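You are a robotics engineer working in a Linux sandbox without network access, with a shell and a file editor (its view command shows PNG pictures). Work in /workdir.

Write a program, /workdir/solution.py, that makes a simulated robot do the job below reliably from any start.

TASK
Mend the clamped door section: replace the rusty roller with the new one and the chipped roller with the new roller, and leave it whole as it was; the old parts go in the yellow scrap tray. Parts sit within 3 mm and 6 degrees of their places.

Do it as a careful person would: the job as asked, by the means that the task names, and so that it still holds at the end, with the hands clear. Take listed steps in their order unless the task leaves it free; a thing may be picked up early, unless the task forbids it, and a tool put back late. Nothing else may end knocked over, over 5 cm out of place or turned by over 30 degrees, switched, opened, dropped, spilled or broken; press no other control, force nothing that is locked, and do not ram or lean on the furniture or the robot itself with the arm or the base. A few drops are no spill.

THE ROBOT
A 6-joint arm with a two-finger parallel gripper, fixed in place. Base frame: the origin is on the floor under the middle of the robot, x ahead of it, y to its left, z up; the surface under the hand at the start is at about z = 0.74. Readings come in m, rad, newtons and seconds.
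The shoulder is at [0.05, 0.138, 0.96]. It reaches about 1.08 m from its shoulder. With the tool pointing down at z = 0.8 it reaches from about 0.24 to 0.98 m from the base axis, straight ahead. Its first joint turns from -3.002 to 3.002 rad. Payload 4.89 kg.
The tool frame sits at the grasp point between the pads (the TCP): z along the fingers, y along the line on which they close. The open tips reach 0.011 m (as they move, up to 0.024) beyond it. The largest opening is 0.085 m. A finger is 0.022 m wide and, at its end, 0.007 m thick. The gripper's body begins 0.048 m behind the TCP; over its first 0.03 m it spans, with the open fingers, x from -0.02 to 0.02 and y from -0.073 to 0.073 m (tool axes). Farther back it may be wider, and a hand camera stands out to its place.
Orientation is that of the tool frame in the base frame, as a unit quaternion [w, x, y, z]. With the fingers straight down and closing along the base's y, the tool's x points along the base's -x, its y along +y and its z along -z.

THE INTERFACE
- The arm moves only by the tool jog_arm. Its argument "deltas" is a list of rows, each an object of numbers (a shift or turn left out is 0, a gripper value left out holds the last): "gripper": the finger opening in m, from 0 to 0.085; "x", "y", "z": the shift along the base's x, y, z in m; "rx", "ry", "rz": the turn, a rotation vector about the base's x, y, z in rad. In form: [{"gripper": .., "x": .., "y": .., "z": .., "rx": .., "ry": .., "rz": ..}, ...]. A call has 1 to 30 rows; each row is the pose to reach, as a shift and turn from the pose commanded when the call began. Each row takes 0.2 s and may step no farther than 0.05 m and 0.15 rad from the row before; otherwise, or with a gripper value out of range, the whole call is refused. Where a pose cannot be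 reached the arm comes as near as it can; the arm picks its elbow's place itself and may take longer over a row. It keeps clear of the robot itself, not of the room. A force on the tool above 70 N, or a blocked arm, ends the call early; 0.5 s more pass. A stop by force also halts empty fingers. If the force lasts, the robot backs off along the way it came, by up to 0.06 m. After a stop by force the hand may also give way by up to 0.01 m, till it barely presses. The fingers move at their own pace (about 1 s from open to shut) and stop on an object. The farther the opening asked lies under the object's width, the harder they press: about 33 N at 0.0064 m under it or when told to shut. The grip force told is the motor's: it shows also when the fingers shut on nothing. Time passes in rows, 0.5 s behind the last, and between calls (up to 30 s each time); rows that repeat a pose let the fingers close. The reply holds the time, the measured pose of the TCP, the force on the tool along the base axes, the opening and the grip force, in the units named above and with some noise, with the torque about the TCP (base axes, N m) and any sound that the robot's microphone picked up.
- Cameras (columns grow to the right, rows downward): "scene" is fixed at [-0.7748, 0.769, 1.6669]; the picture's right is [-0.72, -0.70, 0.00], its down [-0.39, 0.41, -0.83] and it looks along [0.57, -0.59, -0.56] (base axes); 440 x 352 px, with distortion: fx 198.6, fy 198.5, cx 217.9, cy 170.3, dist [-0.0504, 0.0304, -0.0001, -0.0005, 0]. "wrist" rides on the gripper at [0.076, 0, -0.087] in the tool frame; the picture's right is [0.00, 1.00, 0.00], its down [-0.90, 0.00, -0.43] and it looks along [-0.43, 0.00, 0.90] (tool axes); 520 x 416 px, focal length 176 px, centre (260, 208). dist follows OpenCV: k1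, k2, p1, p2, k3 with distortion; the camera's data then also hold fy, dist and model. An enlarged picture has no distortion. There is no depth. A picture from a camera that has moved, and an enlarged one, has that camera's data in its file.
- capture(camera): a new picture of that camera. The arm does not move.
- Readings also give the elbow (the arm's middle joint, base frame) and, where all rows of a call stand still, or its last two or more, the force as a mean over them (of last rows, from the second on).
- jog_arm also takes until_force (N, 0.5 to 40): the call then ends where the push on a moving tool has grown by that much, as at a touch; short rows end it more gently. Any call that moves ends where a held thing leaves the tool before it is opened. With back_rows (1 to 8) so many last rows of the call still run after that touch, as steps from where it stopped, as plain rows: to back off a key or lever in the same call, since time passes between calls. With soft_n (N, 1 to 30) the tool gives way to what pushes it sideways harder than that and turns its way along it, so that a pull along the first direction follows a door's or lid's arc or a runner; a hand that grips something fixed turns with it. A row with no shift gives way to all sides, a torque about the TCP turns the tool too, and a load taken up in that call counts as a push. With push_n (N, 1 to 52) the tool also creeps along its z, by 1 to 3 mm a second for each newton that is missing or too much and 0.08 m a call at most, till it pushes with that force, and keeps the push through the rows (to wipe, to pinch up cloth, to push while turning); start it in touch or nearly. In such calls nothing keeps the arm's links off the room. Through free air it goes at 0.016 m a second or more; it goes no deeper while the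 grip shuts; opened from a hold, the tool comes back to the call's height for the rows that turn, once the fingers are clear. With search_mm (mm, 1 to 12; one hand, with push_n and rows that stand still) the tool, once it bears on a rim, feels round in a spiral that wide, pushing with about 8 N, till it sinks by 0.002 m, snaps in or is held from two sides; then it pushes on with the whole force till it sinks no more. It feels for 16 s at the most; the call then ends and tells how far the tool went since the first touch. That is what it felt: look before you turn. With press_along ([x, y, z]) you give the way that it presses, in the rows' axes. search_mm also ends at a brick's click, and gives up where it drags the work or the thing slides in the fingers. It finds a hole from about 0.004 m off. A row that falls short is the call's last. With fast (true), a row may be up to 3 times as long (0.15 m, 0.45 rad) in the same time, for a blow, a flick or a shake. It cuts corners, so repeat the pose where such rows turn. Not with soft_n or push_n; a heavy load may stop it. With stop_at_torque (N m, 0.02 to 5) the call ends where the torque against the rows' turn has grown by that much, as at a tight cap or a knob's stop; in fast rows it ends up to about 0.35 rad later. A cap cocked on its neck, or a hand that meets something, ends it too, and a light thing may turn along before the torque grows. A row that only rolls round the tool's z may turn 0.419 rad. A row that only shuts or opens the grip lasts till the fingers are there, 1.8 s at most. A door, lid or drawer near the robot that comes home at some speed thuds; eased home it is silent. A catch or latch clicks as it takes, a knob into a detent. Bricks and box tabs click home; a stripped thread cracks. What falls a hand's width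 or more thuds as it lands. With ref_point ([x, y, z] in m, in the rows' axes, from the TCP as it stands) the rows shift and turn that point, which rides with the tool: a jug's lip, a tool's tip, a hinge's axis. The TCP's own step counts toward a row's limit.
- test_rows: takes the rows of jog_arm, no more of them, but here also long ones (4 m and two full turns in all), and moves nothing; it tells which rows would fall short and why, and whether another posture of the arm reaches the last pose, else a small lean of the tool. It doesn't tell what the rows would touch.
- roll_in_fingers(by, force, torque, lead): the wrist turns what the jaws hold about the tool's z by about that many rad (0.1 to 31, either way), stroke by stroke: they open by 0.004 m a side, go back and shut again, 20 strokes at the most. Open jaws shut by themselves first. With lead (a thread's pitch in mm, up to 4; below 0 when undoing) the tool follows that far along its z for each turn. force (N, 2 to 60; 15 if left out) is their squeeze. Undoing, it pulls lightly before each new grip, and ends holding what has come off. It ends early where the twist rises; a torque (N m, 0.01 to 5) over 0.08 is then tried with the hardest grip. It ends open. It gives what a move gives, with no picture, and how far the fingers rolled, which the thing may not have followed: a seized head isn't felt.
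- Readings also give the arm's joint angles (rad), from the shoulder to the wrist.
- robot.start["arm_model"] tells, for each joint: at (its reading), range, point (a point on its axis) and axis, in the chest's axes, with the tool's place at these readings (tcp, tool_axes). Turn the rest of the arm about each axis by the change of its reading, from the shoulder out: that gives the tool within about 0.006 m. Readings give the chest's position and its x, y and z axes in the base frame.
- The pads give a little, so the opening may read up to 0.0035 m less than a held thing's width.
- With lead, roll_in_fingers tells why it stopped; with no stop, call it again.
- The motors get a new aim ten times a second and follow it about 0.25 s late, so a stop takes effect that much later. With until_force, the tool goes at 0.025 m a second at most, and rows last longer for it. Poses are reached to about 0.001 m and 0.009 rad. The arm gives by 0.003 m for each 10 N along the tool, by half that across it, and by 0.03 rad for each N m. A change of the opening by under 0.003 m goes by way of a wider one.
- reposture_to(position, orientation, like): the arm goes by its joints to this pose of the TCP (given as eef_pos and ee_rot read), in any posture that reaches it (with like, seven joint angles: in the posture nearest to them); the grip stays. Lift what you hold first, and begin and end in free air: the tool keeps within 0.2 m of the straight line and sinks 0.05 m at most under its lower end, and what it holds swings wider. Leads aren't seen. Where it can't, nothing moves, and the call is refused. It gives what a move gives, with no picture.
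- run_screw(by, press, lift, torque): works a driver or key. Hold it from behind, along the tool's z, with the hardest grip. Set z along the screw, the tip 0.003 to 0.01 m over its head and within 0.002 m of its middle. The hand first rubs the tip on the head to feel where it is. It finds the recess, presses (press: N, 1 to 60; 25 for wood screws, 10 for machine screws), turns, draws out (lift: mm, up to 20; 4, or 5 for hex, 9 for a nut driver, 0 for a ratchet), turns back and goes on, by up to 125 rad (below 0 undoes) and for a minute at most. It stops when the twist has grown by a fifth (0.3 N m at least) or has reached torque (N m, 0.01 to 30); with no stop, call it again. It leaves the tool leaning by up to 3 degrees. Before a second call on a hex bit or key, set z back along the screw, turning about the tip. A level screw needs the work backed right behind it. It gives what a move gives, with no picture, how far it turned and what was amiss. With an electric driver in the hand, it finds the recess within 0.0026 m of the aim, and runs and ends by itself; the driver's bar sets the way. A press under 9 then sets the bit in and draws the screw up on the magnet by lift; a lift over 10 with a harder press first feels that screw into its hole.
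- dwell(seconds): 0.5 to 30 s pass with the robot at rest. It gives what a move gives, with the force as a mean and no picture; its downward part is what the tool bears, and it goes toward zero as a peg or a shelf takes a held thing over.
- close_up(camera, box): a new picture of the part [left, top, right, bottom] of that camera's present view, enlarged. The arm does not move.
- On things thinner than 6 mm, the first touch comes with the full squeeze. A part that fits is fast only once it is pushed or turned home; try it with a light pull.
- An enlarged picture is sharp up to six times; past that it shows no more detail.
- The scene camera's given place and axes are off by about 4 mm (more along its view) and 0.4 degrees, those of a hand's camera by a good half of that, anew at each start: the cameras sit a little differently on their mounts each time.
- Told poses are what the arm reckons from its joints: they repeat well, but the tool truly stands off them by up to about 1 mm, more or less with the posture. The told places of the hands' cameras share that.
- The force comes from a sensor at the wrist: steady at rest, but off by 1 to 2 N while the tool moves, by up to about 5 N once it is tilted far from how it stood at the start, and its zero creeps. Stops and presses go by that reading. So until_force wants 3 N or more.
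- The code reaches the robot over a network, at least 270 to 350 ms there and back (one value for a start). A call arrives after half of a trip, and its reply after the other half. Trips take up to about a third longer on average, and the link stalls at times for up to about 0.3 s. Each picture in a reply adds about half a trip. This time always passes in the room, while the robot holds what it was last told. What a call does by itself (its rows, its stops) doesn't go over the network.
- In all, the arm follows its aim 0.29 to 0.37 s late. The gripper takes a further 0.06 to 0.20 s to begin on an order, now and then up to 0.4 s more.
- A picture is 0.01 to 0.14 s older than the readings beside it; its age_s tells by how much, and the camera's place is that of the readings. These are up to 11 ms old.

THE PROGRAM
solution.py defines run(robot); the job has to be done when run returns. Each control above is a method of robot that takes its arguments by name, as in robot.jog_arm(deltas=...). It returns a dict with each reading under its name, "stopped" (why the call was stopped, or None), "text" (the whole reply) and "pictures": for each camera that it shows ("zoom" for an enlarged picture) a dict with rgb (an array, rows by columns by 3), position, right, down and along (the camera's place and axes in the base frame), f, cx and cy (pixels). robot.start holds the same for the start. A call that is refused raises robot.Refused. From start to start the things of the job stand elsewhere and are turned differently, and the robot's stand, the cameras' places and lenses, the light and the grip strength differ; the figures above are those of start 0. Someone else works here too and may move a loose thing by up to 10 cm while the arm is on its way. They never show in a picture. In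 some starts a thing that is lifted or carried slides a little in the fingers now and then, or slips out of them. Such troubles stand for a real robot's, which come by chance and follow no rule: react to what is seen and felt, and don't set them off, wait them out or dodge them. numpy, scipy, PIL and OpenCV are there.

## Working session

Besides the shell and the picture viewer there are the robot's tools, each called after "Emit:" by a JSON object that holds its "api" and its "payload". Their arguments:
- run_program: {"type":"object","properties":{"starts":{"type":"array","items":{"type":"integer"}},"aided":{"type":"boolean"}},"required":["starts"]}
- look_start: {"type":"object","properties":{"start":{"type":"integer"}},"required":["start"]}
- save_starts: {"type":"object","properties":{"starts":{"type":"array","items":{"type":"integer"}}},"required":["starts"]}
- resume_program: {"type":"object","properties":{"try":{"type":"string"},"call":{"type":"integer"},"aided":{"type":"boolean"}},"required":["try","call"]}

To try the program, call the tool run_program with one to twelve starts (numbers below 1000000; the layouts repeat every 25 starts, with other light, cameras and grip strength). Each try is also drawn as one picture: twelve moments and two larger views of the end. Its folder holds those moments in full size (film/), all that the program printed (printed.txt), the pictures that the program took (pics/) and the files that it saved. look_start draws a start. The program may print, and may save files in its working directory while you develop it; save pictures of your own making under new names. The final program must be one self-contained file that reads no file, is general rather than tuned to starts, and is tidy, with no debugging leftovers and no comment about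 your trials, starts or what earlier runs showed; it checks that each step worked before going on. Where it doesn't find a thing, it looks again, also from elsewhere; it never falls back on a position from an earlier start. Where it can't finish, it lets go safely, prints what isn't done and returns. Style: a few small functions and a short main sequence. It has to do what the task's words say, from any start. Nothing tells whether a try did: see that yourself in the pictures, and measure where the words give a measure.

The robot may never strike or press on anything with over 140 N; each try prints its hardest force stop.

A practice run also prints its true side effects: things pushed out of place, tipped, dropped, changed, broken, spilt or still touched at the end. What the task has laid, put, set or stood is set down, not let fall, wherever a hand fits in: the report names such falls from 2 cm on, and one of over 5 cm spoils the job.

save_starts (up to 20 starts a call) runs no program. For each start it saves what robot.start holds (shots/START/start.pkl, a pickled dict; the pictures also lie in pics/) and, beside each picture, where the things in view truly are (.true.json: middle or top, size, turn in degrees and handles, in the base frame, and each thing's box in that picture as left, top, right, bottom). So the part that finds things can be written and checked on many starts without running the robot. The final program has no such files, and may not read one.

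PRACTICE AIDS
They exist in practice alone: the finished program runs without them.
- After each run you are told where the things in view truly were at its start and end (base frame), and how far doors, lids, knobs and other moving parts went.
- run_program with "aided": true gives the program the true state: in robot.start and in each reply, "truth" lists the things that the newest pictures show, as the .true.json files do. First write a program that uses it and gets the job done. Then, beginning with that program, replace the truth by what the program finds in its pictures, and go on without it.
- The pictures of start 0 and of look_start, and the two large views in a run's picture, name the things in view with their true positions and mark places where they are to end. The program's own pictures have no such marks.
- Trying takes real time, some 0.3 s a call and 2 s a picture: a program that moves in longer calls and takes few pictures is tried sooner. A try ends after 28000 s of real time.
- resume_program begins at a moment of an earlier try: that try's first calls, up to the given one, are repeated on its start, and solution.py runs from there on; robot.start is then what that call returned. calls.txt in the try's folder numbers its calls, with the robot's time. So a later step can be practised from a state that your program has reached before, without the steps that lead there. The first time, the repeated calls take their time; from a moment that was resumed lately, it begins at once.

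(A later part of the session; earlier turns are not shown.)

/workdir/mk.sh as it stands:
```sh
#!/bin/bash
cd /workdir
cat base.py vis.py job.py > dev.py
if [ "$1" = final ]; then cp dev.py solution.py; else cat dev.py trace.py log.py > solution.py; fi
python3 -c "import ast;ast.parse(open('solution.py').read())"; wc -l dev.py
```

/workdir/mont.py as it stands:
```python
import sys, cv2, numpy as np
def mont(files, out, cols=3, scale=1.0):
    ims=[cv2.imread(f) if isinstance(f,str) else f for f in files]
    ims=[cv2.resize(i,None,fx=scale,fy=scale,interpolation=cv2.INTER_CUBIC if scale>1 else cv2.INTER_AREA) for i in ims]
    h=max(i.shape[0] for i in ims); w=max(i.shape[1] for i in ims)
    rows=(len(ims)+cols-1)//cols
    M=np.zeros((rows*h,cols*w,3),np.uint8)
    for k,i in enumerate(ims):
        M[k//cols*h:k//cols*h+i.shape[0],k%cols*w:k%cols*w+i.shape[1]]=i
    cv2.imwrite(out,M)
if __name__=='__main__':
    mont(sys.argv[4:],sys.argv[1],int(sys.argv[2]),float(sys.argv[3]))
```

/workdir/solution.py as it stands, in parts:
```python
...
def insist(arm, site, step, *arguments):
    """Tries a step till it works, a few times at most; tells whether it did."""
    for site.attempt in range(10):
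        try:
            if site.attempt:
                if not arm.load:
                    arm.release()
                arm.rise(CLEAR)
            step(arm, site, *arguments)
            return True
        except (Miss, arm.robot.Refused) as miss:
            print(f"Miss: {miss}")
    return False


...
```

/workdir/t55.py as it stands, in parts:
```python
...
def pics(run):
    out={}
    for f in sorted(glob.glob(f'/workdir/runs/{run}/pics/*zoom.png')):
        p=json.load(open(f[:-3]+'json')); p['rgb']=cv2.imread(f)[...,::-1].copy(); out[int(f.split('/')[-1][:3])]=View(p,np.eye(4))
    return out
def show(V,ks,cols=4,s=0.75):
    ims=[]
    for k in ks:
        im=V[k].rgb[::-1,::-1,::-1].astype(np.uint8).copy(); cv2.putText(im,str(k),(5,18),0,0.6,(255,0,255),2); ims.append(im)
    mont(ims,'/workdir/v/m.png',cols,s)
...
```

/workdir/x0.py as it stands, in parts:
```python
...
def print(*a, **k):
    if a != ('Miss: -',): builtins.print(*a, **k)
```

```bash
cd /workdir && sed -n 294,620p job.py
```

```text
def calibrate(arm, block):
    """Finds how the camera sits on its mount from three views of the rivet block; gives the block's pose."""
    holes = [(x, 0, 0) for x in HOLES]
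    pictures, seen = [], []
    for turn, height in ((0, 0.1), (1.5, 0.1), (-1.5, 0.06)):
        arm.hover(block @ frame(yaw=turn), height)
        view = arm.zoom(block, 0.05)
        pose = view.search(BLOCK.outline, block, 0.03, 0.001, np.radians([-4, 0, 4]))[0]
        pose, _ = fit([view], BLOCK.outline, pose, 0.003, (0, 1, 2, 5))
        pictures.append(view.picture)
        seen.append(view.pixel(carry(pose, holes)))

    def misses(x):
        points = carry(block @ frame(x[6], x[7], 0, x[8]), holes)
        pixels = [View(picture, nudge(x)).pixel(points) for picture in pictures]
        return np.r_[np.ravel(pixels) - np.ravel(seen), x[:3] / 0.005, x[3:6] / 0.008]

    result = least_squares(misses, np.zeros(9), x_scale=1e-3)
    if abs(result.fun).max() > 4:
        raise Miss("the views of the rivet block disagree")
    arm.correction = nudge(result.x)
    return block @ frame(*result.x[6:8], 0, result.x[8])


def spot_end(view, part, guess, x):
    """Where the point at x along the strip or the door is in a close picture."""
    outline = part.outline - [(x, 0, 0), (0, 0, 0)]
    outline = outline[abs(outline[:, 0, 0]) < 0.06]
    pose, _ = best_fit(view, outline, view.search(outline, guess @ frame(x), 0.016, 0.0004, [0], 8, 0.003), 0.0012)
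    return pose[:3, 3]


def measure(arm, part, guess):
    """The exact pose of the strip or the door, and the close pictures of its ends from which it comes."""
    arm.rise(CLEAR + 0.04)
    views = {}
    for x in sorted((-0.18, 0.18), key=lambda x: apart(guess @ frame(x), arm.pose)):
        arm.hover(guess @ frame(x), 0.1)
        views[x] = arm.zoom(guess @ frame(x), 0.06)
    left, right = (spot_end(views[x], part, guess, x) for x in sorted(views))
    pose, share = fit(views.values(), part.outline, frame(*(left + right) / 2, np.arctan2(*(right - left)[1::-1])), 0.0012)
    whole = share > 0.7 and abs(np.linalg.norm(right - left) - 0.36) < 0.004
    if not whole or not all(part.test(view, pose) for view in views.values()):
        raise Miss(f"the {part.name} does not lie as it should")
    return pose, list(views.values())


def recheck(arm, part):
    """A last look at a small part from just above it."""
    view = arm.zoom(part.pose, 0.7 * part.size[0])
    pose, share = fit([view], part.outline, part.pose, 0.003, part.free)
    if share < 0.5 or not part.test(view, pose):
        raise Miss(f"the {part.name} is not where it was")
    part.pose = pose


def mottling(arm, site, roller):
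    """The faint pattern of hues on a new roller's top face, which alone tells its faces apart; seen anew if it glares."""
    x, y = np.meshgrid(np.linspace(-0.022, 0.022, 89), np.linspace(-0.019, 0.019, 77))
    for turn in (None, 0, 1.5, -1.5):
        if turn is not None:
            arm.hover(level(roller.pose, roller.pose[2, 3], heading(site.door) + turn), 0.12)
        view = arm.zoom(roller.pose, 0.04)
        pose, _ = fit([view], roller.outline, roller.pose, 0.002)
        colours = np.nan_to_num(view.sample(view.pixel(carry(pose, np.dstack([x, y, 0 * x])))))
        if np.percentile(colours, 80) < 250:
            break
    plain = np.hypot(x, abs(y + 0.0015) - 0.012) > 0.0058
    hue = np.log((colours[..., 0] + 5) / (colours[..., 2] + 5)) * plain
    fine, coarse = (ndimage.gaussian_filter(hue, r) / ndimage.gaussian_filter(plain + 1e-9, r) for r in (3, 10))
    return np.sign(fine - coarse)[plain]


def seen_hold(arm):
    """The load's pose in the tool frame, as the camera sees it."""
    pose, _ = fit([arm.zoom(arm.load.pose, 0.04)], arm.load.outline, arm.load.pose, 0.003)
    return inv(arm.pose) @ pose


# ---------------------------------------------------------------- room for the hand

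def strange_edges(view, plane, radius, known, margin):
    """A plan of how sharp a picture's edges are, but for those within a margin of the known solids."""
    image, ticks = view.plan(plane, radius, CELL)
    image = cv2.GaussianBlur(np.log(image + 20), (0, 0), 0.6)
    slope = np.nan_to_num(np.hypot(*(np.linalg.norm(d, axis=2) for d in np.gradient(image, axis=(0, 1)))), nan=1)
    unknown = np.ones(slope.shape, np.uint8)
    eye = carry(inv(plane), view.camera[:3, 3])
    for pose, solid in known:
        rays = carry(inv(plane) @ pose, list(product(*solid))) - eye
        shade = eye[:2] - rays[:, :2] * eye[2] / rays[:, 2:]
        cv2.fillConvexPoly(unknown, cv2.convexHull(np.round((shade - ticks[0]) / CELL).astype(np.int32)), 0)
    return slope * (CELL * ndimage.distance_transform_edt(unknown) > margin), ticks


def spot_stray(site, losses, view, part, near, radius):
    """The nearest patch of a roller's size that nothing accounts for, close to where one was lost; notes its size."""
    slope, ticks = strange_edges(view, near, 0.25, solids(site), 0.007)
    edges = slope > 0.1
    labels, count = ndimage.label(ndimage.binary_dilation(edges, iterations=2))
    patches = []
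    for label in range(1, count + 1):
        patch = edges & (labels == label)
        (x, y), sides, turn = cv2.minAreaRect(ticks[np.argwhere(patch)[:, ::-1]].astype(np.float32))
        pose = near @ frame(x, y, 0, np.radians(turn + 90 * np.argmax(sides)))
        if 0.038 < max(sides) < 0.085 and min(sides) > 0.01 and max(abs(x), abs(y)) < radius and slope[patch].max() > 0.19:
            patches.append((pose, np.sort(sides)[::-1] - CELL))
    # A patch may be a shadow, so every third attempt passes over those that were tried before.
    tried = [] if site.attempt % 3 else site.strays
    for pose, sides in sorted(patches, key=lambda patch: apart(patch[0], near)):
        others = (spot(view, kind, pose, 0.02) for kind in (NEW, RUSTY, CHIPPED) if kind.name != part.name)
        if close_to(pose, losses, 0.25) and not close_to(pose, tried, 0.02) and all(other is None for other in others):
            part.size = (*sides, part.size[2])
            return pose


def elbow_room(view, site, middle, radius, part):
    """From a picture, a function that tells how far some points stay from all that stands round a place but a part.

    Whatever is neither known nor bare bench is taken for a steep hill."""
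    plane, others = level(middle, BENCH, heading(site.door)), solids(site, part)
    own = [(part.pose, solid) for solid in part.body if view is part.view]
    slope, ticks = strange_edges(view, plane, radius, others + own, 0.0145)
    # Soft shadows have no sharp edge in them.
    edges = ndimage.binary_propagation(slope > 0.12, np.ones((3, 3)), slope > 0.05)
    labels, _ = ndimage.label(ndimage.binary_opening(~edges, iterations=2))
    central = labels[np.hypot(*np.meshgrid(ticks, ticks)) < radius / 2]
    bare = labels == np.bincount(central[central > 0], minlength=1).argmax()
    beside = CELL * (ndimage.distance_transform_edt(bare) - ndimage.distance_transform_edt(~bare))
    frames, boxes = np.array([inv(pose) for pose, _ in others]), np.array([solid for _, solid in others])
    thin = np.ptp(boxes, axis=2).min(1) < 0.007

    def clearance(points):
        x, y, z = carry(inv(plane), points).T
        side = ndimage.map_coordinates(beside, (np.array([y, x]) - ticks[0]) / CELL, order=1, mode="nearest")
        local = frames[:, :3, :3] @ points.T + frames[:, :3, 3:]
        gaps = np.maximum(boxes[..., :1] - local, local - boxes[..., 1:]).max(1).min(1)
        # Reaching through a thin wall is as bad as reaching deep into something thick.
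        gaps[thin & (gaps < 0)] *= 6
        return min(gaps.min(), np.maximum(side, side + (z - 0.02) / 3).min())
    return clearance


def has_room(arm, site, part, tool, shape):
    """Whether a tool pose at a part just seen is in reach and leaves the open fingers or the whole hand clear."""
    clearance = elbow_room(part.view, site, part.pose, 0.18, part)
    return arm.reaches(tool, frame(z=0.12) @ tool) and clearance(carry(tool, shape(part.width + PLAY))) > 0.003


def roomiest(arm, clearance, options, enough):
    """Of (tool pose, points on the tool, cost, ...), the option in reach that leaves the points most room for its cost."""
    def merit(option):
        T, points, cost, *_ = option
        room = clearance(carry(T, points))
        return min(room, enough) + 4 * min(room, enough / 4) - cost - 0.0003 * abs(arm.posture(T)[1])

    options = [option for option in options if arm.reaches(option[0], frame(z=0.16) @ option[0])]
    if not options:
        raise Miss("the place is out of reach")
    return max(options, key=merit)


def free_place(arm, site, part, grip, wish, turns=(0,)):
    """A pose for a part on bare bench before the door, near the wished place."""
    middle = level(site.door @ frame(wish[0] / 2, -0.18), BENCH + part.size[2])
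    arm.rise(CLEAR + 0.04)
    arm.hover(middle, 0.28)
    clearance = elbow_room(arm.zoom(middle, 0.3), site, middle, 0.36, part)
    points = np.vstack([fingers(0.07), carry(inv(grip), part.points[::7])])
    options = [(level(site.door @ frame(x, y, 0, turn), middle[2, 3]) @ grip, points,
                0.05 * np.hypot(x - wish[0], y - wish[1]) + 0.005 * abs(turn))
               for x in np.arange(-0.24, 0.25, 0.03) for y in np.arange(-0.29, -0.08, 0.02) for turn in turns]
    return roomiest(arm, clearance, options, 0.035)[0] @ inv(grip)


def loose_grips(part):
    """The ways to grip a loose part, each as tool pose, points on the tool, cost and opening."""
    points = part.points
    for turn in np.radians(range(0, 360, 15)):
        x, y, _ = carry(frame(yaw=-turn), points).T
        opening = min(0.085, np.ptp(x) + PLAY * (1.5 if part.upset else 1))
        on_tool, tip = hand(opening), fingertip(np.ptp(x))
        for shift, lean in product(np.linspace(y.min() - 0.004, y.max() + 0.004, 9), np.arange(-0.6, 0.61, 0.15)):
            grip = frame(yaw=turn) @ frame((x.min() + x.max()) / 2, shift, 0.011 * abs(lean) - 0.8 * part.size[2], roll=lean)
            grip = grip @ frame(z=tip) @ DOWN
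            aside, _, deep = carry(inv(grip), points).T
            bite = np.minimum(0.011 - abs(aside), tip - deep)
            if bite.max() > 0.002 and opening > np.ptp(x) + 0.006:
                hold = 0.8 * np.ptp(x) - 0.5 * np.ptp(x[bite > 0.002]) + 0.015 * np.exp(-bite.max() / 0.004)
                slant = 0.005 * abs(lean) + 0.006 * abs(np.sin(2 * turn))
                yield part.pose @ grip, on_tool, hold + slant + 0.08 * abs(shift - y.mean()), opening


def covered(view, pose, x=0.02, y=0.02):
    """How much of the tray's floor round a roller's pose is hidden by something."""
    points = carry(pose, cloud((-x, x), (-y, y), (-0.008, -0.008)))
    return 1 - yellow(view.colours(points)).sum() / len(points)


def tray_place(arm, site):
    """A pose in the free half of the tray, tipped up as far as the arm's reach asks for."""
    view = locate(arm, site, site.tray).view
    flat = min((site.tray.pose @ frame(0, y, -0.007) for y in (0.033, -0.031)), key=lambda T: max(covered(view, T), 0.2))
    heel = frame(0, -0.0225, -0.019)
    for lean in np.arange(0, 0.9, 0.05):
        pose = flat @ heel @ frame(roll=lean) @ inv(heel)
        if arm.reaches(pose @ WHEEL_GRIP, frame(z=0.09) @ pose @ WHEEL_GRIP):
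            return pose
    raise Miss("the scrap tray is out of reach")


# ---------------------------------------------------------------- handling

def travel(arm, goal, height=CLEAR, gripper=None):
    """Goes up, over at that height, and down to a pose."""
    arm.rise(height)
    arm.go(frame(z=max(0, height - goal[2, 3])) @ goal, gripper)
    arm.go(goal)


def ferry(arm, site, pose, height=CLEAR):
    """Carries the load toward a pose by way of the bench before the door, where a fall does least harm."""
    for tool in (arm.aim, pose @ inv(arm.hold)):
        y = (inv(site.door) @ tool @ arm.hold)[1, 3]
        arm.go(arm.within_reach(frame(*(LANE - y) * site.door[:2, 1], height - tool[2, 3]) @ tool))


def take(arm, part, grip, last_look=False, opening=None):
    """Comes down on a part and grips it; with an opening given, its width in the fingers is not known."""
    part.upset = True
    travel(arm, part.pose @ grip @ frame(z=-0.035 if last_look else -0.06), gripper=opening or part.width + PLAY)
    if last_look:
        recheck(arm, part)
        arm.go(part.pose @ grip @ frame(z=-0.03))
    arm.feel(part.pose @ grip, 6, 0.003)
    if apart(arm.pose, part.pose @ grip) > 0.006:
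        raise Miss(f"the fingers met something on their way to the {part.name}")
    arm.grip(0)
    if arm.width < 0.002 or (not opening and abs(arm.width - part.width) > 0.005):
        raise Miss(f"the {part.name} is not in the fingers")
    # The fingers centre and square the part between them; what it is off by along their faces stays.
    off = inv(arm.pose) @ part.pose @ grip
    arm.load, arm.hold = part, nudge([off[0, 3], 0, off[2, 3], 0, rotvec(off)[1], 0]) @ inv(grip)
    part.upset = False


def pull(arm, goal, step):
    """Draws the load out of its seat, and lets go of it if it is stuck."""
    if arm.feel(goal, 35, step):
        name = arm.load.name
        arm.release()
        raise Miss(f"the {name} is stuck")


def set_down(arm, pose):
    """Lowers the load to a pose till it bears on something, and lets go."""
    goal = pose @ inv(arm.hold)
    travel(arm, frame(z=0.025) @ goal)
    if not arm.feel(frame(z=-0.012) @ goal, 3, 0.0015):
        raise Miss(f"the {arm.load.name} found nothing to rest on")
    arm.release()
    arm.go(arm.aim @ frame(z=-0.02))
    arm.rise(CLEAR)


def grip_strip(arm, site, doubt=0.0):
    take(arm, site.strip, STRIP_GRIP, opening=doubt and STRIP.width + PLAY + 2 * doubt)


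def hemmed_in(site):
    """Whether the strip lies so close before the door that no finger fits in between."""
    return -0.08 < (inv(site.door) @ site.strip.pose)[1, 3] < -0.022


def relocate_strip(arm, site):
    """Looks for the strip; from close before the door it is drawn away under the shut fingers."""
    locate(arm, site, site.strip)
    if hemmed_in(site):
        x, y, _ = (inv(site.door) @ site.strip.pose)[:3, 3]
        tool = level(site.door @ frame(x, min(y, -0.038)), BENCH + fingertip(0)) @ DOWN
        travel(arm, frame(z=0.04) @ tool, gripper=0)
        arm.feel(frame(z=0.005) @ tool, 4)
        arm.move(frame(*(-0.1 - y) * site.door[:3, 1]) @ arm.aim, 0.004, push_n=6)
        locate(arm, site, site.strip)


def lay_strip_flat(arm, site):
    """Brings a fallen strip to its parking place, and tips it over if it is on its side."""
    grip_strip(arm, site, 0.007)
    on_side = arm.width < 0.019
    set_down(arm, site.parking)
    if on_side:
        upright = replace(site.strip, pose=site.parking @ frame(z=0.01))
        take(arm, upright, frame(z=0.004) @ STRIP_GRIP, opening=0.034)
        set_down(arm, site.parking @ frame(z=0.008, roll=-0.8))
    site.strip.pose = site.parking


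def flip_strip(arm, site):
    """Hangs the strip from one end, lays it on its other face as it pivots between the pads, and swaps its ends back."""
    def by_end(x, z, lean):
        return frame(x, 0, z, pitch=lean) @ frame(z=0.012) @ STRIP_GRIP

    take(arm, site.strip, by_end(-0.165, -0.005, -0.7), opening=0.044)
    arm.rise(BENCH + 0.42)
    for lean in np.linspace(-0.7, 1.05, 8):
        arm.go(site.parking @ by_end(-0.185, 0.39, lean))
    for slope in np.linspace(0.2, 1.5, 11):
        x, z = 0.36 * np.sin(slope) + 0.04 * slope - 0.25, 0.36 * np.cos(slope) - 0.014
        arm.go(site.parking @ by_end(x, z, min(1.05, 2 * np.cos(slope))))
    arm.feel(frame(z=-0.03) @ arm.aim, 5)
    arm.release()
    site.strip.pose = site.parking
    grip_strip(arm, site, 0.007)
    set_down(arm, site.parking @ frame(yaw=np.pi))
    site.strip.pose = site.parking


def find_strip(arm, site):
    """Measures the loose strip; one that is not in its place with the grooves up is sought and put right."""
    for remedy in (relocate_strip, lay_strip_flat, flip_strip, None):
        try:
            if hemmed_in(site):
                raise Miss("the cover strip lies too close to the door")
            guess = level(site.strip.pose, ground(site, site.strip) + STRIP.size[2])
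            site.strip.pose, _ = measure(arm, GROOVED_STRIP, guess)
```

```bash
cd /workdir && ls runs/063_start251 runs/063_start251/film; cat runs/063_start251/printed.txt; sed -n 95,150p runs/063_start251/calls.txt | cut -c1-220
```

```text
runs/063_start251:
calls.txt
film
film.png
pics
printed.txt
solution.py

runs/063_start251/film:
00_0s.png
01_46s.png
02_84s.png
03_110s.png
04_157s.png
05_229s.png
06_330s.png
07_479s.png
08_659s.png
09_772s.png
10_908s.png
11_1008s.png
Miss: the rivet did not snap home
Miss: the rivet did not snap home
Miss: the rivet did not snap home
Miss: the rivet did not snap home
Miss: the rivet did not go into its hole
Miss: the rivet did not snap home
Miss: the rivet did not snap home
Miss: the rivet did not go into its hole
Miss: the fallen rivet is not in the fingers
Miss: the rivet did not snap home
Miss: the arm fell short
Not done: push its rivet home; draw the chipped roller's rivet; put the chipped roller in the tray; slide a new roller in; push its rivet home; put the cover strip back
95 217.9 s jog_arm
96 219.5 s jog_arm
97 223.5 s jog_arm
98 223.8 s close_up
99 227.0 s jog_arm
100 228.6 s jog_arm
101 229.0 s close_up
102 230.5 s jog_arm
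103 233.7 s jog_arm
104 236.4 s jog_arm
105 236.7 s close_up
106 238.5 s jog_arm
107 240.6 s jog_arm
108 241.9 s jog_arm
109 242.3 s close_up
110 247.7 s jog_arm
111 249.7 s jog_arm
112 251.2 s jog_arm
113 253.2 s jog_arm
114 254.6 s jog_arm
115 259.7 s jog_arm
116 261.7 s jog_arm
117 264.4 s jog_arm
118 266.6 s jog_arm
119 269.2 s jog_arm
120 271.9 s jog_arm
121 273.2 s jog_arm
122 278.5 s jog_arm
123 279.7 s jog_arm
124 281.5 s jog_arm
125 284.1 s jog_arm
126 286.6 s jog_arm
127 288.6 s jog_arm
128 290.1 s jog_arm
129 295.4 s jog_arm
130 297.4 s jog_arm
131 298.9 s jog_arm
132 300.3 s jog_arm
133 301.6 s jog_arm
134 307.0 s jog_arm
135 309.1 s jog_arm
136 311.8 s jog_arm
137 314.0 s jog_arm
138 316.5 s jog_arm
139 319.1 s jog_arm
140 320.4 s jog_arm
141 325.8 s jog_arm
142 327.5 s jog_arm
143 330.1 s jog_arm
144 332.6 s jog_arm
145 334.5 s jog_arm
146 336.1 s jog_arm
147 341.1 s jog_arm
148 343.1 s jog_arm
149 344.6 s jog_arm
150 346.0 s jog_arm
```

```bash
cd /workdir && ls runs/063_start251/pics | grep png | sed -n 1,400p | tr '\n' ' ' | cut -c1-5000; cat t55.py; cat log.py | head -60; cat trace.py
```

```text
000_scene.png 000_wrist.png 003_zoom.png 006_zoom.png 008_zoom.png 011_zoom.png 013_zoom.png 017_zoom.png 021_zoom.png 023_zoom.png 026_zoom.png 063_zoom.png 065_zoom.png 080_zoom.png 092_zoom.png 095_zoom.png 097_zoom.png 098_zoom.png 100_zoom.png 105_zoom.png 125_zoom.png 129_zoom.png 133_zoom.png 138_zoom.png 249_zoom.png 274_zoom.png 278_zoom.png 280_zoom.png 282_zoom.png 284_zoom.png 305_zoom.png 339_zoom.png 364_zoom.png 367_zoom.png 370_zoom.png 372_zoom.png 374_zoom.png 376_zoom.png 378_zoom.png 380_zoom.png 382_zoom.png 384_zoom.png 386_zoom.png 388_zoom.png 390_zoom.png 392_zoom.png 394_zoom.png 396_zoom.png 398_zoom.png 409_zoom.png 412_zoom.png 414_zoom.png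 416_zoom.png 418_zoom.png 438_zoom.png 
from dev import *
import glob,json,sys
from mont import mont
def pics(run):
    out={}
    for f in sorted(glob.glob(f'/workdir/runs/{run}/pics/*zoom.png')):
        p=json.load(open(f[:-3]+'json')); p['rgb']=cv2.imread(f)[...,::-1].copy(); out[int(f.split('/')[-1][:3])]=View(p,np.eye(4))
    return out
def show(V,ks,cols=4,s=0.75):
    ims=[]
    for k in ks:
        im=V[k].rgb[::-1,::-1,::-1].astype(np.uint8).copy(); cv2.putText(im,str(k),(5,18),0,0.6,(255,0,255),2); ims.append(im)
    mont(ims,'/workdir/v/m.png',cols,s)
if __name__=='__main__':
    V=pics('049_start219'); D=frame(0.64,0.4,0,-np.pi/4)
    ks=[k for k in V if 80<k<165]
    print([(k,np.round(carry(inv(D),V[k].camera[:3,3])[:2]+[0,0.076],2).tolist()) for k in ks])
    print(carry(inv(D),[0.312,0.396,0]))
    show(V,[k for k in ks if k>102][:12])


# ================= development harness =================
import time as _time, traceback as _tb, pickle as _pk
_LOG = open('log.txt', 'w'); _S = {'D': np.eye(4), 'n': 0, 'depth': 0, 'pics': [], 'arm': None, 'true': {}}
def _p(T):
    E = inv(_S['D']) @ T
    return '(%.4f %.4f %.4f y%.1f)' % (*E[:3, 3], np.degrees(heading(E)))
def _fmt(x):
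    if isinstance(x, np.ndarray) and x.shape == (4, 4): return _p(x) if x[2, 3] > 0.5 else 'rel' + _fmt(np.r_[x[:3, 3]]) + 'lean%.0f' % np.degrees(np.arccos(min(1, abs(x[2, 2]))))
    if isinstance(x, np.ndarray): return np.array2string(x, precision=4, suppress_small=True) if x.size < 10 else '..'
    if isinstance(x, float): return '%.4f' % x
    if hasattr(x, 'name'): return x.name + ('' if x.pose is None else _p(x.pose))
    if isinstance(x, (tuple, list)): return '[' + ' '.join(map(_fmt, x)) + ']' if len(x) < 7 else '[..]'
    return str(x) if isinstance(x, (str, int, bool, type(None), np.bool_)) else '.'
def note(*a):
    print('  ' * _S['depth'] + ' '.join(map(_fmt, a)), file=_LOG, flush=True)
def _true(r, radius):
    return [f"{t['name'][:7]}{_p(frame(*t.get('centre', t.get('top')), np.radians(t.get('yaw', 0))))}t{t.get('tilt')}" for t in r.get('truth') or []
            if t.get('tilt') is not None and np.linalg.norm(np.array(t.get('centre', t.get('top'))) - _S['tcp']) < radius]
class _Proxy:
    def __init__(s, r): s._r = r; s.start = r.start; s.Refused = r.Refused
    def __getattr__(s, name):
        def call(**k):
            r = getattr(s._r, name)(**k); _S['n'] += 1; arm = _S['arm']
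            if name in ('close_up', 'capture'):
                pic = list(r['pictures'].values())[0]
                _S['pics'].append(dict(pic, n=_S['n'], T=arm.pose, C=arm.correction, truth=r.get('truth'), load=arm.load and arm.load.name, hold=arm.hold, solids=_S.get('site') and solids(_S['site']), tag=_S.get('tag')))
                note(f"#{_S['n']} pic{len(_S['pics'])-1}", *_true(r, 0.1))
                if arm.load and r.get('truth'):
                    P = arm.load.pose
                    near = [t for t in r['truth'] if t.get('tilt') is not None and t['name'].endswith(arm.load.name[-5:]) and np.linalg.norm(np.array(t['centre']) - P[:3, 3]) < 0.04]
                    for t in near: note('HELD', t['name'], carry(inv(P), t['centre']) + [0, 0, arm.load.size[2] / 2], 'tilt', t['tilt'], 'want %.0f' % np.degrees(np.arccos(min(1, P[2, 2]))))
            elif 'eef_pos' in r:
                T = frame(*r['eef_pos']); T[:3, :3] = Rotation.from_quat(np.roll(r['ee_rot'], -1)).as_matrix(); _S['tcp'] = T[:3, 3]
                F = _S['D'][:3, :3].T @ r['force']
                extra = {a: b for a, b in r.items() if a not in _S['keys'] and not a.startswith(('joints allow', 'stop', 'mean', 'heard')) and a not in ('stopped', 'text', 'pictures', 'truth')}
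                snd = [l for l in r['text'].splitlines() if 'sound' in l.lower() or 'hear' in l.lower()]
                note(f"#{_S['n']} t{r['clock']:.0f}", name[:3], len(k.get('deltas', [])), *[f'{a}={b}' for a, b in k.items() if a != 'deltas'], T @ inv(DOWN), 'lean%.0f' % np.degrees(np.arccos(min(1, -T[2, 2]))),
                     'F(%.1f %.1f %.1f)' % tuple(F), 'w%.4f' % r['gripper_width'], (r['stopped'] or '')[:48], *snd, 'EXTRA ' + str(extra) if extra else '')
            return r
        return call
def _wrap(f, name, quiet=False):
    def g(*a, **k):
        if not quiet: note('>', name, *[x for x in a if _fmt(x) != '.'])
        _S['depth'] += 1
        try: r = f(*a, **k)
        except Exception as e:
            _S['depth'] -= 1; note('!', name, repr(e)); raise
        _S['depth'] -= 1
        if name == 'find_door': _S['D'] = level(r, 0)
        if name == 'measure' and a[1] is DOOR: note('door moved by', r[0]); _S['D'] = level(r[0], 0)
        if name == 'calibrate': note('cal', np.r_[a[0].correction[:3, 3], rotvec(a[0].correction)])
        if r is not None: note('<', name, r)
        return r
    return g
for _n in _TRACE: globals()[_n] = _wrap(globals()[_n], _n, _n in ('fit', 'covered', 'seen_hold', 'loose_grip'))
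_fit = fit
def fit(views, outline, pose, reach=0.004, free=(0, 1, 5)):
    r = _fit(views, outline, pose, reach, free)
_TRACE = 'find_door locate calibrate measure seen_hold free_place covered tray_place take set_down take_strip relocate_strip take_standing_rivet lay_strip_flat flip_strip lay_ready sweep_off_strip flip_roller lies_face_down has_room take_loose_roller take_fallen_rivet find_rivet draw_rivet push_rivet let_go survey park_strip park_rivet scrap_roller insert_roller refit_rivet refit_strip'.split()
```

```bash
cd /workdir && python3 -c "
from t55 import *
V=pics('063_start251')
show(V,[125,129,133,138,249,274],3,0.9)
"
```

```text
(no output)
```

View /workdir/v/m.png

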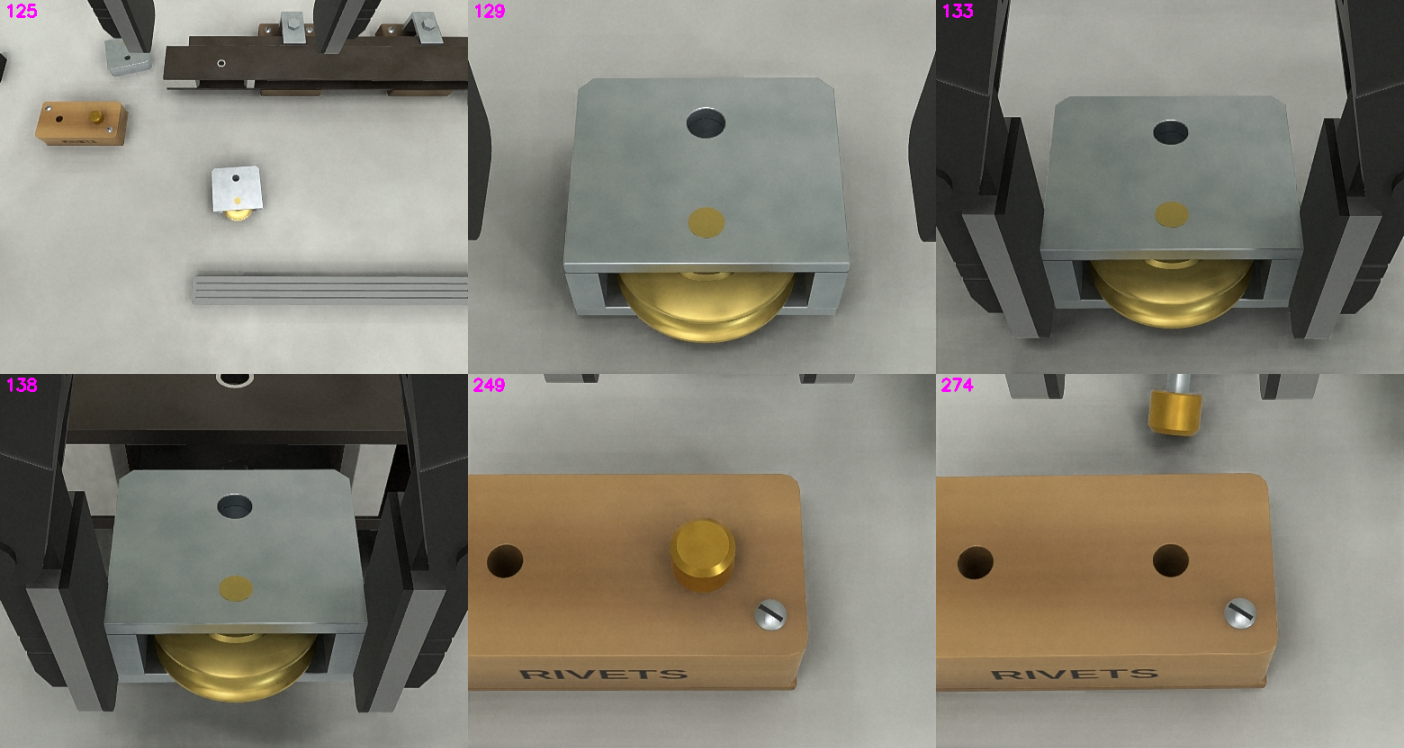

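```bash
cd /workdir && ./mk.sh && sed -i 's/for site.attempt in range(10):/for site.attempt in range(2):/' solution.py && grep -n "site.attempt in" solution.py
```

```text
1291 dev.py
1263:    for site.attempt in range(2):
```

Emit:
{"api": "run_program", "payload": {"starts": [251], "aided": true}}

```text
start 251: the program ran to its end; ended at 801 s after 362 calls; force stops 0; side effects: none; picture: runs/064_start251/film.png
truly, at the start (base frame, m): new roller middle [0.464, 0.772, 0.749], turned 149.0 degrees; new roller middle [0.564, 0.753, 0.749], turned -135.0 degrees; cover strip middle [0.64, 0.541, 0.799], turned -45.0 degrees; rusty roller middle [0.516, 0.65, 0.777], turned -45.0 degrees; chipped roller middle [0.749, 0.417, 0.777], turned -45.0 degrees; yellow scrap tray top [0.944, 0.396, 0.744], turned -50.0 degrees; rusty roller wheel middle [0.506, 0.641, 0.777], turned to 0.0 degrees (shut 0.0, open 360.0); chipped roller wheel middle [0.74, 0.407, 0.777], turned to 0.0 degrees (shut 0.0, open 360.0)
truly, at the end (base frame, m): new roller middle [0.749, 0.417, 0.777], turned -45.0 degrees; new roller middle [0.516, 0.65, 0.777], turned -45.0 degrees; cover strip middle [0.64, 0.541, 0.799], turned -45.0 degrees; rusty roller middle [0.963, 0.411, 0.753], turned -50.0 degrees; chipped roller middle [0.919, 0.375, 0.753], turned -51.0 degrees; yellow scrap tray top [0.944, 0.396, 0.744], turned -50.0 degrees; new roller wheel middle [0.507, 0.641, 0.777], turned to -35.6 degrees (shut 0.0, open 360.0); leaflet middle [0.817, 0.766, 0.875], turned -51.0 degrees; end block middle [0.326, 0.885, 0.752], turned -42.0 degrees; grease tub middle [0.516, 0.997, 0.775], turned -33.0 degrees; new roller wheel middle [0.74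, 0.408, 0.777], turned to -30.0 degrees (shut 0.0, open 360.0); axle cap middle [0.343, 0.951, 0.747], turned -45.0 degrees
truly, parts that move: rusty roller wheel turns from 0 (shut) to 360 (open) degrees: 0 at the start, 0 to 0 on the way, 0 at the end; chipped roller wheel turns from 0 (shut) to 360 (open) degrees: 0 at the start, 0 to 0 on the way, 0 at the end; new roller wheel turns from 0 (shut) to 360 (open) degrees: 0 at the start, 0 to 0 on the way, 0 at the end; new roller wheel turns from 0 (shut) to 360 (open) degrees: 0 at the start, 0 to 0 on the way, 0 at the end; new roller wheel turns from 0 (shut) to 360 (open) degrees: 0 at the start, -44 to 14.6 on the way, -35.6 at the end; new roller wheel turns from 0 (shut) to 360 (open) degrees: -40.2 at the start, -40.2 to -40.2 on the way, -40.2 at the end; new roller wheel turns from 0 (shut) to 360 (open) degrees: -35.5 at the start, -35.5 to -35.5 on the way, -35.5 at the end; new roller wheel turns from 0 (shut) to 360 (open) degrees: -35.6 at the start, -35.6 to -35.6 on the way, -35.6 at the end
Miss: the new roller is not where it was
Miss: the new roller slipped out of the fingers
The door section is mended.
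```

```bash
cd /workdir && cat > solution.py <<'EOF'
import numpy as np
def show(tag, r):
    print(tag, r.get("text", "")[:700].replace("\n", " | "))
    for t in r.get("truth") or []:
        if t["name"] == "new roller": print("   ", t)
def run(robot):
    show("start", robot.start)
    r = robot.close_up(camera="wrist", box=[190, 130, 330, 242]); show("pic", r)
    r = robot.dwell(seconds=0.5); show("dwell", r)
    r = robot.jog_arm(deltas=[{"gripper": 0.066}, {}, {}]); show("open", r)
    r = robot.close_up(camera="wrist", box=[190, 130, 330, 242]); show("pic", r)
    r = robot.jog_arm(deltas=[{"z": 0.03}, {"z": 0.06}, {"z": 0.06}]); show("up", r)
    r = robot.close_up(camera="wrist", box=[190, 130, 330, 242]); show("pic", r)
EOF
grep -n "insert_roller" -A28 runs/064_start251/log.txt | cut -c1-230 | tail -75
```

```text
239-      < best_fit [(-0.3484 -0.0664 0.7590 y7.0) 0.6604]
240-      < best_fit [(-0.3069 -0.0566 0.7590 y-0.2) 0.7362]
241-      < best_fit [(-0.2170 -0.0011 0.7590 y-180.0) 0.5524]
242-      < best_fit [(-0.1338 -0.0046 0.7590 y-134.1) 0.5968]
243-      < best_fit [(-0.1692 -0.2361 0.7590 y167.5) 0.4998]
244-    < locate new roller(-0.2296 -0.1192 0.7590 y54.7)
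245-    > lies_face_down new roller(-0.2296 -0.1192 0.7590 y54.7)
246-    < lies_face_down False
247-    > lay_ready new roller(-0.2296 -0.1192 0.7590 y54.7) new roller(-0.2296 -0.1192 0.7590 y54.7) -0.1650 [0 -0.8000 0.8000 -1.6000 1.6000]
248-      > free_place new roller(-0.2296 -0.1192 0.7590 y54.7) rel[ 0.     -0.0053  0.0061]lean0 [-0.1650 -0.1300] [0 -0.8000 0.8000 -1.6000 1.6000]
249-        #113 t245 jog 5 (-0.0824 -0.1795 1.0394 y-0.1) lean0 F(-0.7 0.0 0.9) w0.0799  
250-        #114 pic26
251-      < free_place (-0.0900 -0.1300 0.7590 y-0.0)
--
403:> insert_roller
404-  > let_go
405-  > take_loose_roller new roller (0.1650 -0.0105 0.7870 y-0.0)
406-    > locate new roller
407-      #200 t437 jog 16 (-0.2499 0.0427 1.0405 y-0.0) lean12 F(0.1 -0.4 0.4) w0.0663  
408-      #201 pic38
409-      < best_fit [(-0.2880 0.0382 0.7590 y-165.8) 0.9940]
410-      < best_fit [(-0.1029 0.0575 0.7590 y1.8) 0.7316]
411-      < best_fit [(-0.4658 0.0181 0.7590 y-169.0) 0.8287]
412-      < best_fit [(-0.1656 0.0082 0.7590 y-89.6) 0.5775]
413-      < best_fit [(-0.1220 0.2454 0.7590 y153.7) 0.7599]
414-      < best_fit [(-0.1646 -0.0292 0.7590 y-42.3) 0.6051]
415-      #202 t440 jog 3 (-0.2881 0.0103 1.0402 y-0.1) lean6 F(-0.3 -0.4 0.3) w0.0663  
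416-      #203 pic39
417-      < best_fit [(-0.2878 0.0383 0.7590 y-165.9) 0.9958]
418-      < best_fit [(-0.4695 0.0212 0.7590 y-5.3) 0.6466]
419-      < best_fit [(-0.2960 -0.0571 0.7590 y94.7) 0.6695]
420-      < best_fit [(-0.3389 -0.0588 0.7590 y94.5) 0.5783]
421-      < best_fit [(-0.1049 0.0587 0.7590 y-3.6) 0.7393]
422-      < best_fit [(-0.4978 -0.0607 0.7590 y16.2) 0.5706]
423-    < locate new roller(-0.2878 0.0383 0.7590 y-165.9)
424-    > lies_face_down new roller(-0.2878 0.0383 0.7590 y-165.9)
425-    < lies_face_down False
426-    > lay_ready new roller(-0.2878 0.0383 0.7590 y-165.9) new roller(-0.2878 0.0383 0.7590 y-165.9) 0.1650 [0 -0.8000 0.8000 -1.6000 1.6000]
427-      > free_place new roller(-0.2878 0.0383 0.7590 y-165.9) rel[ 0.     -0.0052  0.0061]lean0 [0.1650 -0.1300] [0 -0.8000 0.8000 -1.6000 1.6000]
428-        #204 t446 jog 12 (0.0828 -0.1798 1.0388 y0.2) lean0 F(-0.8 -0.3 0.1) w0.0663  
429-        #205 pic40
430-      < free_place (0.1800 -0.1300 0.7590 y-0.0)
431-      #206 t450 jog 13 (-0.2890 0.0435 0.9247 y13.9) lean0 F(-0.4 0.4 0.5) w0.0663  
--
451:! insert_roller Miss('the new roller slipped out of the fingers')
452-#220 t479 jog 3 (0.1800 -0.1348 0.8520 y180.0) lean0 F(-0.6 -0.9 0.7) w0.0139  
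453:> insert_roller
454-  > let_go
455-  > take_loose_roller new roller(0.1800 -0.1298 0.8457 y-0.0) (0.1650 -0.0105 0.7870 y-0.0)
456-    > locate new roller(0.1800 -0.1298 0.8457 y-0.0) new roller(0.1800 -0.1298 0.8457 y-0.0) new roller(0.1800 -0.1298 0.8457 y-0.0)
457-      #221 t481 jog 3 (0.1797 -0.1348 0.8925 y180.0) lean0 F(-0.1 -0.8 0.8) w0.0139  
458-      #222 t486 jog 22 (0.1801 -0.1306 1.0219 y-21.5) lean0 F(0.4 -0.4 0.2) w0.0139  
459-      #223 t488 jog 4 (0.1801 -0.1300 1.0401 y-0.0) lean0 F(0.1 -0.5 0.5) w0.0139  
460-      #224 pic42
461-      < best_fit [(0.1461 -0.2356 0.7590 y149.4) 0.7323]
462-      < best_fit [(0.1929 -0.0162 0.7590 y-37.4) 0.5441]
463-      < best_fit [(0.2198 -0.0108 0.7590 y168.9) 0.5973]
464-      < best_fit [(0.1357 -0.0188 0.7590 y42.6) 0.5548]
465-      < best_fit [(0.1442 -0.1759 0.7590 y-179.4) 0.3589]
466-      < best_fit [(0.1900 -0.1883 0.7590 y-43.0) 0.3089]
467-      #225 t491 jog 4 (0.1458 -0.2355 1.0401 y0.1) lean0 F(-1.3 -0.6 1.5) w0.0139  
468-      #226 pic43
469-      < best_fit [(0.1480 -0.2303 0.7590 y150.1) 0.8998]
470-      < best_fit [(0.1102 -0.3217 0.7590 y-179.9) 0.2948]
471-      < best_fit [(0.0620 -0.3215 0.7590 y-0.3) 0.2916]
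472-      < best_fit [(0.2597 -0.3221 0.7590 y-0.4) 0.3146]
473-      < best_fit [(0.1958 -0.3217 0.7590 y0.0) 0.2889]
474-      < best_fit [(0.0733 -0.2677 0.7590 y179.5) 0.3082]
475-    < locate new roller(0.1480 -0.2303 0.7590 y150.1)
476-    > sweep_off_strip (0.1480 -0.2303 0.7590 y150.1)
477-      #227 t494 jog 6 (0.1478 -0.2903 0.8516 y0.1) lean0 F(0.4 -0.4 0.5) w0.0160  
478-      #228 t495 jog 3 (0.1479 -0.2902 0.8104 y0.1) lean0 F(0.2 -0.6 0.6) w0.0160  
479-      #229 t500 jog 17 until_force=4 (0.1477 -0.2904 0.7801 y0.1) lean0 F(-0.1 -0.3 1.1) w0.0160  
480-      #230 t505 jog 22 until_force=10 (0.1480 -0.1848 0.7804 y-0.0) lean0 F(-0.0 -0.4 1.3) w0.0160  
481-      #231 t506 jog 2 until_force=10 (0.1486 -0.1795 0.7801 y-0.0) lean0 F(-0.6 -0.2 0.6) w0.0160  
```

Emit:
{"api": "resume_program", "payload": {"try": "063_start251", "call": 110, "aided": true}}

```text
start 251: the program ran to its end; ended at 254 s after 6 calls; force stops 0; side effects: none; picture: runs/065_start251/film.png
truly, at the start (base frame, m): new roller middle [0.464, 0.772, 0.749], turned 149.0 degrees; new roller middle [0.564, 0.753, 0.749], turned -135.0 degrees; cover strip middle [0.64, 0.541, 0.799], turned -45.0 degrees; rusty roller middle [0.516, 0.65, 0.777], turned -45.0 degrees; chipped roller middle [0.749, 0.417, 0.777], turned -45.0 degrees; yellow scrap tray top [0.944, 0.396, 0.744], turned -50.0 degrees; rusty roller wheel middle [0.506, 0.641, 0.777], turned to 0.0 degrees (shut 0.0, open 360.0); chipped roller wheel middle [0.74, 0.407, 0.777], turned to 0.0 degrees (shut 0.0, open 360.0)
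truly, at the end (base frame, m): new roller middle [0.464, 0.772, 0.749], turned 149.0 degrees; new roller middle [0.514, 0.648, 0.777], turned -45.0 degrees; push rivet middle [0.383, 0.713, 0.763], turned -45.0 degrees; cover strip middle [0.477, 0.378, 0.747], turned -45.0 degrees; new roller wheel middle [0.504, 0.638, 0.777], turned to -21.7 degrees (shut 0.0, open 360.0); end block middle [0.326, 0.885, 0.752], turned -42.0 degrees; leaflet middle [0.817, 0.766, 0.875], turned -51.0 degrees; axle cap middle [0.343, 0.951, 0.747], turned -45.0 degrees; grease tub middle [0.516, 0.997, 0.775], turned -33.0 degrees; side plate middle [0.192, 0.906, 0.751], turned -45.0 degrees; knurled nut middle [0.308, 0.998, 0.746], turned -45.0 degrees; grooved wheel middle [0.239, 0.974, 0.746], turned -45.0 degrees
truly, parts that move: rusty roller wheel turns from 0 (shut) to 360 (open) degrees: 0 at the start, 0 to 0 on the way, 0 at the end; chipped roller wheel turns from 0 (shut) to 360 (open) degrees: 0 at the start, 0 to 0 on the way, 0 at the end; new roller wheel turns from 0 (shut) to 360 (open) degrees: -21.7 at the start, -21.7 to -21.7 on the way, -21.7 at the end
ew roller', 'centre': [0.464, 0.772, 0.749], 'size': [0.052, 0.045, 0.019], 'yaw': 149.0, 'tilt': 0, 'foot_top_z': [0.74, 0.759]}
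    {'name': 'new roller', 'centre': [0.514, 0.648, 0.778], 'size': [0.052, 0.045, 0.019], 'yaw': -45.0, 'tilt': 0, 'foot_top_z': [0.768, 0.787]}
open clock: 251.7 | eef_pos: [0.4972, 0.6324, 0.7923] | ee_rot: [-0.002, -0.384, 0.924, -0.001] | force: [-0.2, -0.1, 0.8] | mean force: [-0.19, 0.04, 0.66] | torque: [0.0, -0.02, 0.01] | gripper_width: 0.0663 | finger_force: 0.0 | joint angles: [0.791, 0.86, 0.0, 1.253, 2.11, 1.571, 0.003] | elbow: [0.2821, 0.2339, 1.2371] | joints allow a turn about the tool's z of: [2.967, -2.967] | chest position: [-0.0001, -0.0001, 0.96] | chest axes: [[1.0, 0.0, 0.0], [0.0, 1.0, 0.0], [0.0, 0.0, 1.0]]
    {'name': 'new roller', 'centre': [0.464, 0.772, 0.749], 'size': [0.052, 0.045, 0.019], 'yaw': 149.0, 'tilt': 0, 'foot_top_z': [0.74, 0.759]}
    {'name': 'new roller', 'centre': [0.514, 0.648, 0.777], 'size': [0.052, 0.045, 0.019], 'yaw': -45.0, 'tilt': 0, 'foot_top_z': [0.768, 0.787]}
pic 3.71 times; it has an f, cx and cy of its own
    {'name': 'new roller', 'centre': [0.464, 0.772, 0.749], 'size': [0.052, 0.045, 0.019], 'yaw': 149.0, 'tilt': 0, 'foot_top_z': [0.74, 0.759]}
    {'name': 'new roller', 'centre': [0.514, 0.648, 0.777], 'size': [0.052, 0.045, 0.019], 'yaw': -45.0, 'tilt': 0, 'foot_top_z': [0.768, 0.787]}
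up clock: 253.8 | eef_pos: [0.4969, 0.6325, 0.8521] | ee_rot: [-0.002, -0.384, 0.924, -0.001] | force: [-0.3, -0.1, -0.4] | torque: [0.01, -0.02, -0.01] | gripper_width: 0.0663 | finger_force: 0.1 | joint angles: [0.791, 0.791, 0.0, 1.215, 2.002, 1.571, 0.003] | elbow: [0.2671, 0.2201, 1.259] | joints allow a turn about the tool's z of: [2.967, -2.967] | chest position: [-0.0001, -0.0001, 0.96] | chest axes: [[1.0, 0.0, 0.0], [0.0, 1.0, 0.0], [0.0, 0.0, 1.0]]
    {'name': 'new roller', 'centre': [0.464, 0.772, 0.749], 'size': [0.052, 0.045, 0.019], 'yaw': 149.0, 'tilt': 0, 'foot_top_z': [0.74, 0.759]}
    {'name': 'new roller', 'centre': [0.514, 0.648, 0.777], 'size': [0.052, 0.045, 0.019], 'yaw': -45.0, 'tilt': 0, 'foot_top_z': [0.768, 0.787]}
pic 3.71 times; it has an f, cx and cy of its own
    {'name': 'new roller', 'centre': [0.464, 0.772, 0.749], 'size': [0.052, 0.045, 0.019], 'yaw': 149.0, 'tilt': 0, 'foot_top_z': [0.74, 0.759]}
    {'name': 'new roller', 'centre': [0.514, 0.648, 0.777], 'size': [0.052, 0.045, 0.019], 'yaw': -45.0, 'tilt': 0, 'foot_top_z': [0.768, 0.787]}
```

```bash
cd /workdir && cut -c1-520 runs/065_start251/printed.txt | head -12; ls runs/065_start251/pics; grep -h "until_force=6 \|push_n" runs/064_start251/log.txt | cut -c1-200 | tail; grep -n "def run" -B3 -A3 log.py | head -30
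```

```text
start clock: 247.7 | eef_pos: [0.497, 0.6324, 0.7932] | ee_rot: [-0.002, -0.384, 0.924, -0.001] | force: [0.1, 0.0, 0.6] | torque: [0.01, 0.05, 0.0] | gripper_width: 0.052 | finger_force: 28.3 | joint angles: [0.791, 0.859, 0.0, 1.253, 2.108, 1.571, 0.003] | elbow: [0.281, 0.234, 1.2372] | joints allow a turn about the tool's z of: [2.967, -2.967] | chest position: [-0.0001, -0.0001, 0.96] | chest axes: [[1.0, 0.0, 0.0], [0.0, 1.0, 0.0], [0.0, 0.0, 1.0]] | stopped in row 22: the force on the tool changed by as much
    {'name': 'new roller', 'centre': [0.464, 0.772, 0.749], 'size': [0.052, 0.045, 0.019], 'yaw': 149.0, 'tilt': 0, 'foot_top_z': [0.74, 0.759]}
    {'name': 'new roller', 'centre': [0.514, 0.648, 0.778], 'size': [0.052, 0.045, 0.019], 'yaw': -45.0, 'tilt': 0, 'foot_top_z': [0.768, 0.787]}
pic 3.71 times; it has an f, cx and cy of its own
    {'name': 'new roller', 'centre': [0.464, 0.772, 0.749], 'size': [0.052, 0.045, 0.019], 'yaw': 149.0, 'tilt': 0, 'foot_top_z': [0.74, 0.759]}
    {'name': 'new roller', 'centre': [0.514, 0.648, 0.778], 'size': [0.052, 0.045, 0.019], 'yaw': -45.0, 'tilt': 0, 'foot_top_z': [0.768, 0.787]}
dwell clock: 249.7 | eef_pos: [0.497, 0.6324, 0.7932] | ee_rot: [-0.002, -0.384, 0.924, -0.001] | force: [0.1, 0.5, 0.6] | mean force: [-0.01, 0.43, 0.6] | torque: [-0.07, 0.03, 0.0] | gripper_width: 0.052 | finger_force: 27.8 | joint angles: [0.791, 0.859, 0.0, 1.253, 2.108, 1.571, 0.003] | elbow: [0.281, 0.234, 1.2372] | chest position: [-0.0001, -0.0001, 0.96] | chest axes: [[1.0, 0.0, 0.0], [0.0, 1.0, 0.0], [0.0, 0.0, 1.0]]
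    {'name': 'new roller', 'centre': [0.464, 0.772, 0.749], 'size': [0.052, 0.045, 0.019], 'yaw': 149.0, 'tilt': 0, 'foot_top_z': [0.74, 0.759]}
    {'name': 'new roller', 'centre': [0.514, 0.648, 0.778], 'size': [0.052, 0.045, 0.019], 'yaw': -45.0, 'tilt': 0, 'foot_top_z': [0.768, 0.787]}
open clock: 251.7 | eef_pos: [0.4972, 0.6324, 0.7923] | ee_rot: [-0.002, -0.384, 0.924, -0.001] | force: [-0.2, -0.1, 0.8] | mean force: [-0.19, 0.04, 0.66] | torque: [0.0, -0.02, 0.01] | gripper_width: 0.0663 | finger_force: 0.0 | joint angles: [0.791, 0.86, 0.0, 1.253, 2.11, 1.571, 0.003] | elbow: [0.2821, 0.2339, 1.2371] | joints allow a turn about the tool's z of: [2.967, -2.967] | chest position: [-0.0001, -0.0001, 0.96] | chest axes: [[1.0, 0.0, 0.0], [0.0, 1.0, 0.0], [0.0, 0.0, 1.0]]
    {'name': 'new roller', 'centre': [0.464, 0.772, 0.749], 'size': [0.052, 0.045, 0.019], 'yaw': 149.0, 'tilt': 0, 'foot_top_z': [0.74, 0.759]}
    {'name': 'new roller', 'centre': [0.514, 0.648, 0.777], 'size': [0.052, 0.045, 0.019], 'yaw': -45.0, 'tilt': 0, 'foot_top_z': [0.768, 0.787]}
141_zoom.json
141_zoom.png
144_zoom.json
144_zoom.png
146_zoom.json
146_zoom.png
    #181 t398 jog 21 until_force=6 (0.1652 -0.0338 0.7919 y-0.0) lean0 F(0.2 -0.4 1.0) w0.0663  
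        #211 t458 jog 12 until_force=6 (-0.2891 0.0446 0.7659 y14.4) lean0 F(-0.1 -0.2 0.5) w0.0663  
          #243 t528 jog 22 until_force=6 (0.1500 -0.1421 0.7654 y-0.0) lean0 F(-0.1 -1.1 0.7) w0.0734  
        #264 t576 jog 22 until_force=6 (-0.0432 -0.1310 0.7676 y89.7) lean40 F(-2.3 -1.3 1.4) w0.0666  
        #276 t610 jog 21 until_force=6 (-0.0433 -0.1312 0.7804 y89.8) lean40 F(-2.3 -1.6 1.8) w0.0663  
        #295 t655 jog 21 until_force=6 (-0.0631 -0.1330 0.7651 y-90.6) lean0 F(-0.6 0.0 1.6) w0.0734  
      #317 t696 jog 12 until_force=6 (0.1504 -0.1537 0.7641 y-0.5) lean0 F(-0.1 -0.5 0.4) w0.0666  
  #324 t710 jog 22 until_force=6 (0.1647 -0.0330 0.7922 y-0.0) lean0 F(0.8 -1.9 -0.6) w0.0520 stopped in row 22: the force on the tool changed 
      #329 t724 jog 22 until_force=6 (-0.3028 -0.0597 0.7965 y-0.0) lean0 F(-0.2 -0.6 0.2) w0.0286  
      #348 t771 jog 22 until_force=6 (0.0006 -0.2292 0.7654 y90.1) lean0 F(-0.2 0.4 1.1) w0.0384  
69-    return _feel(self, goal, force, step)
70-Arm.__init__, Arm.feel = _init2, _feel2
71-_run = run
72:def run(robot):
73-    _S['keys'] = set(robot.start); _S['tcp'] = np.array(robot.start['eef_pos'])
74-    try: _run(_Proxy(robot))
75-    except Exception: note(_tb.format_exc()); print('CRASH', _tb.format_exc()[-70:].splitlines()[-1])
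```

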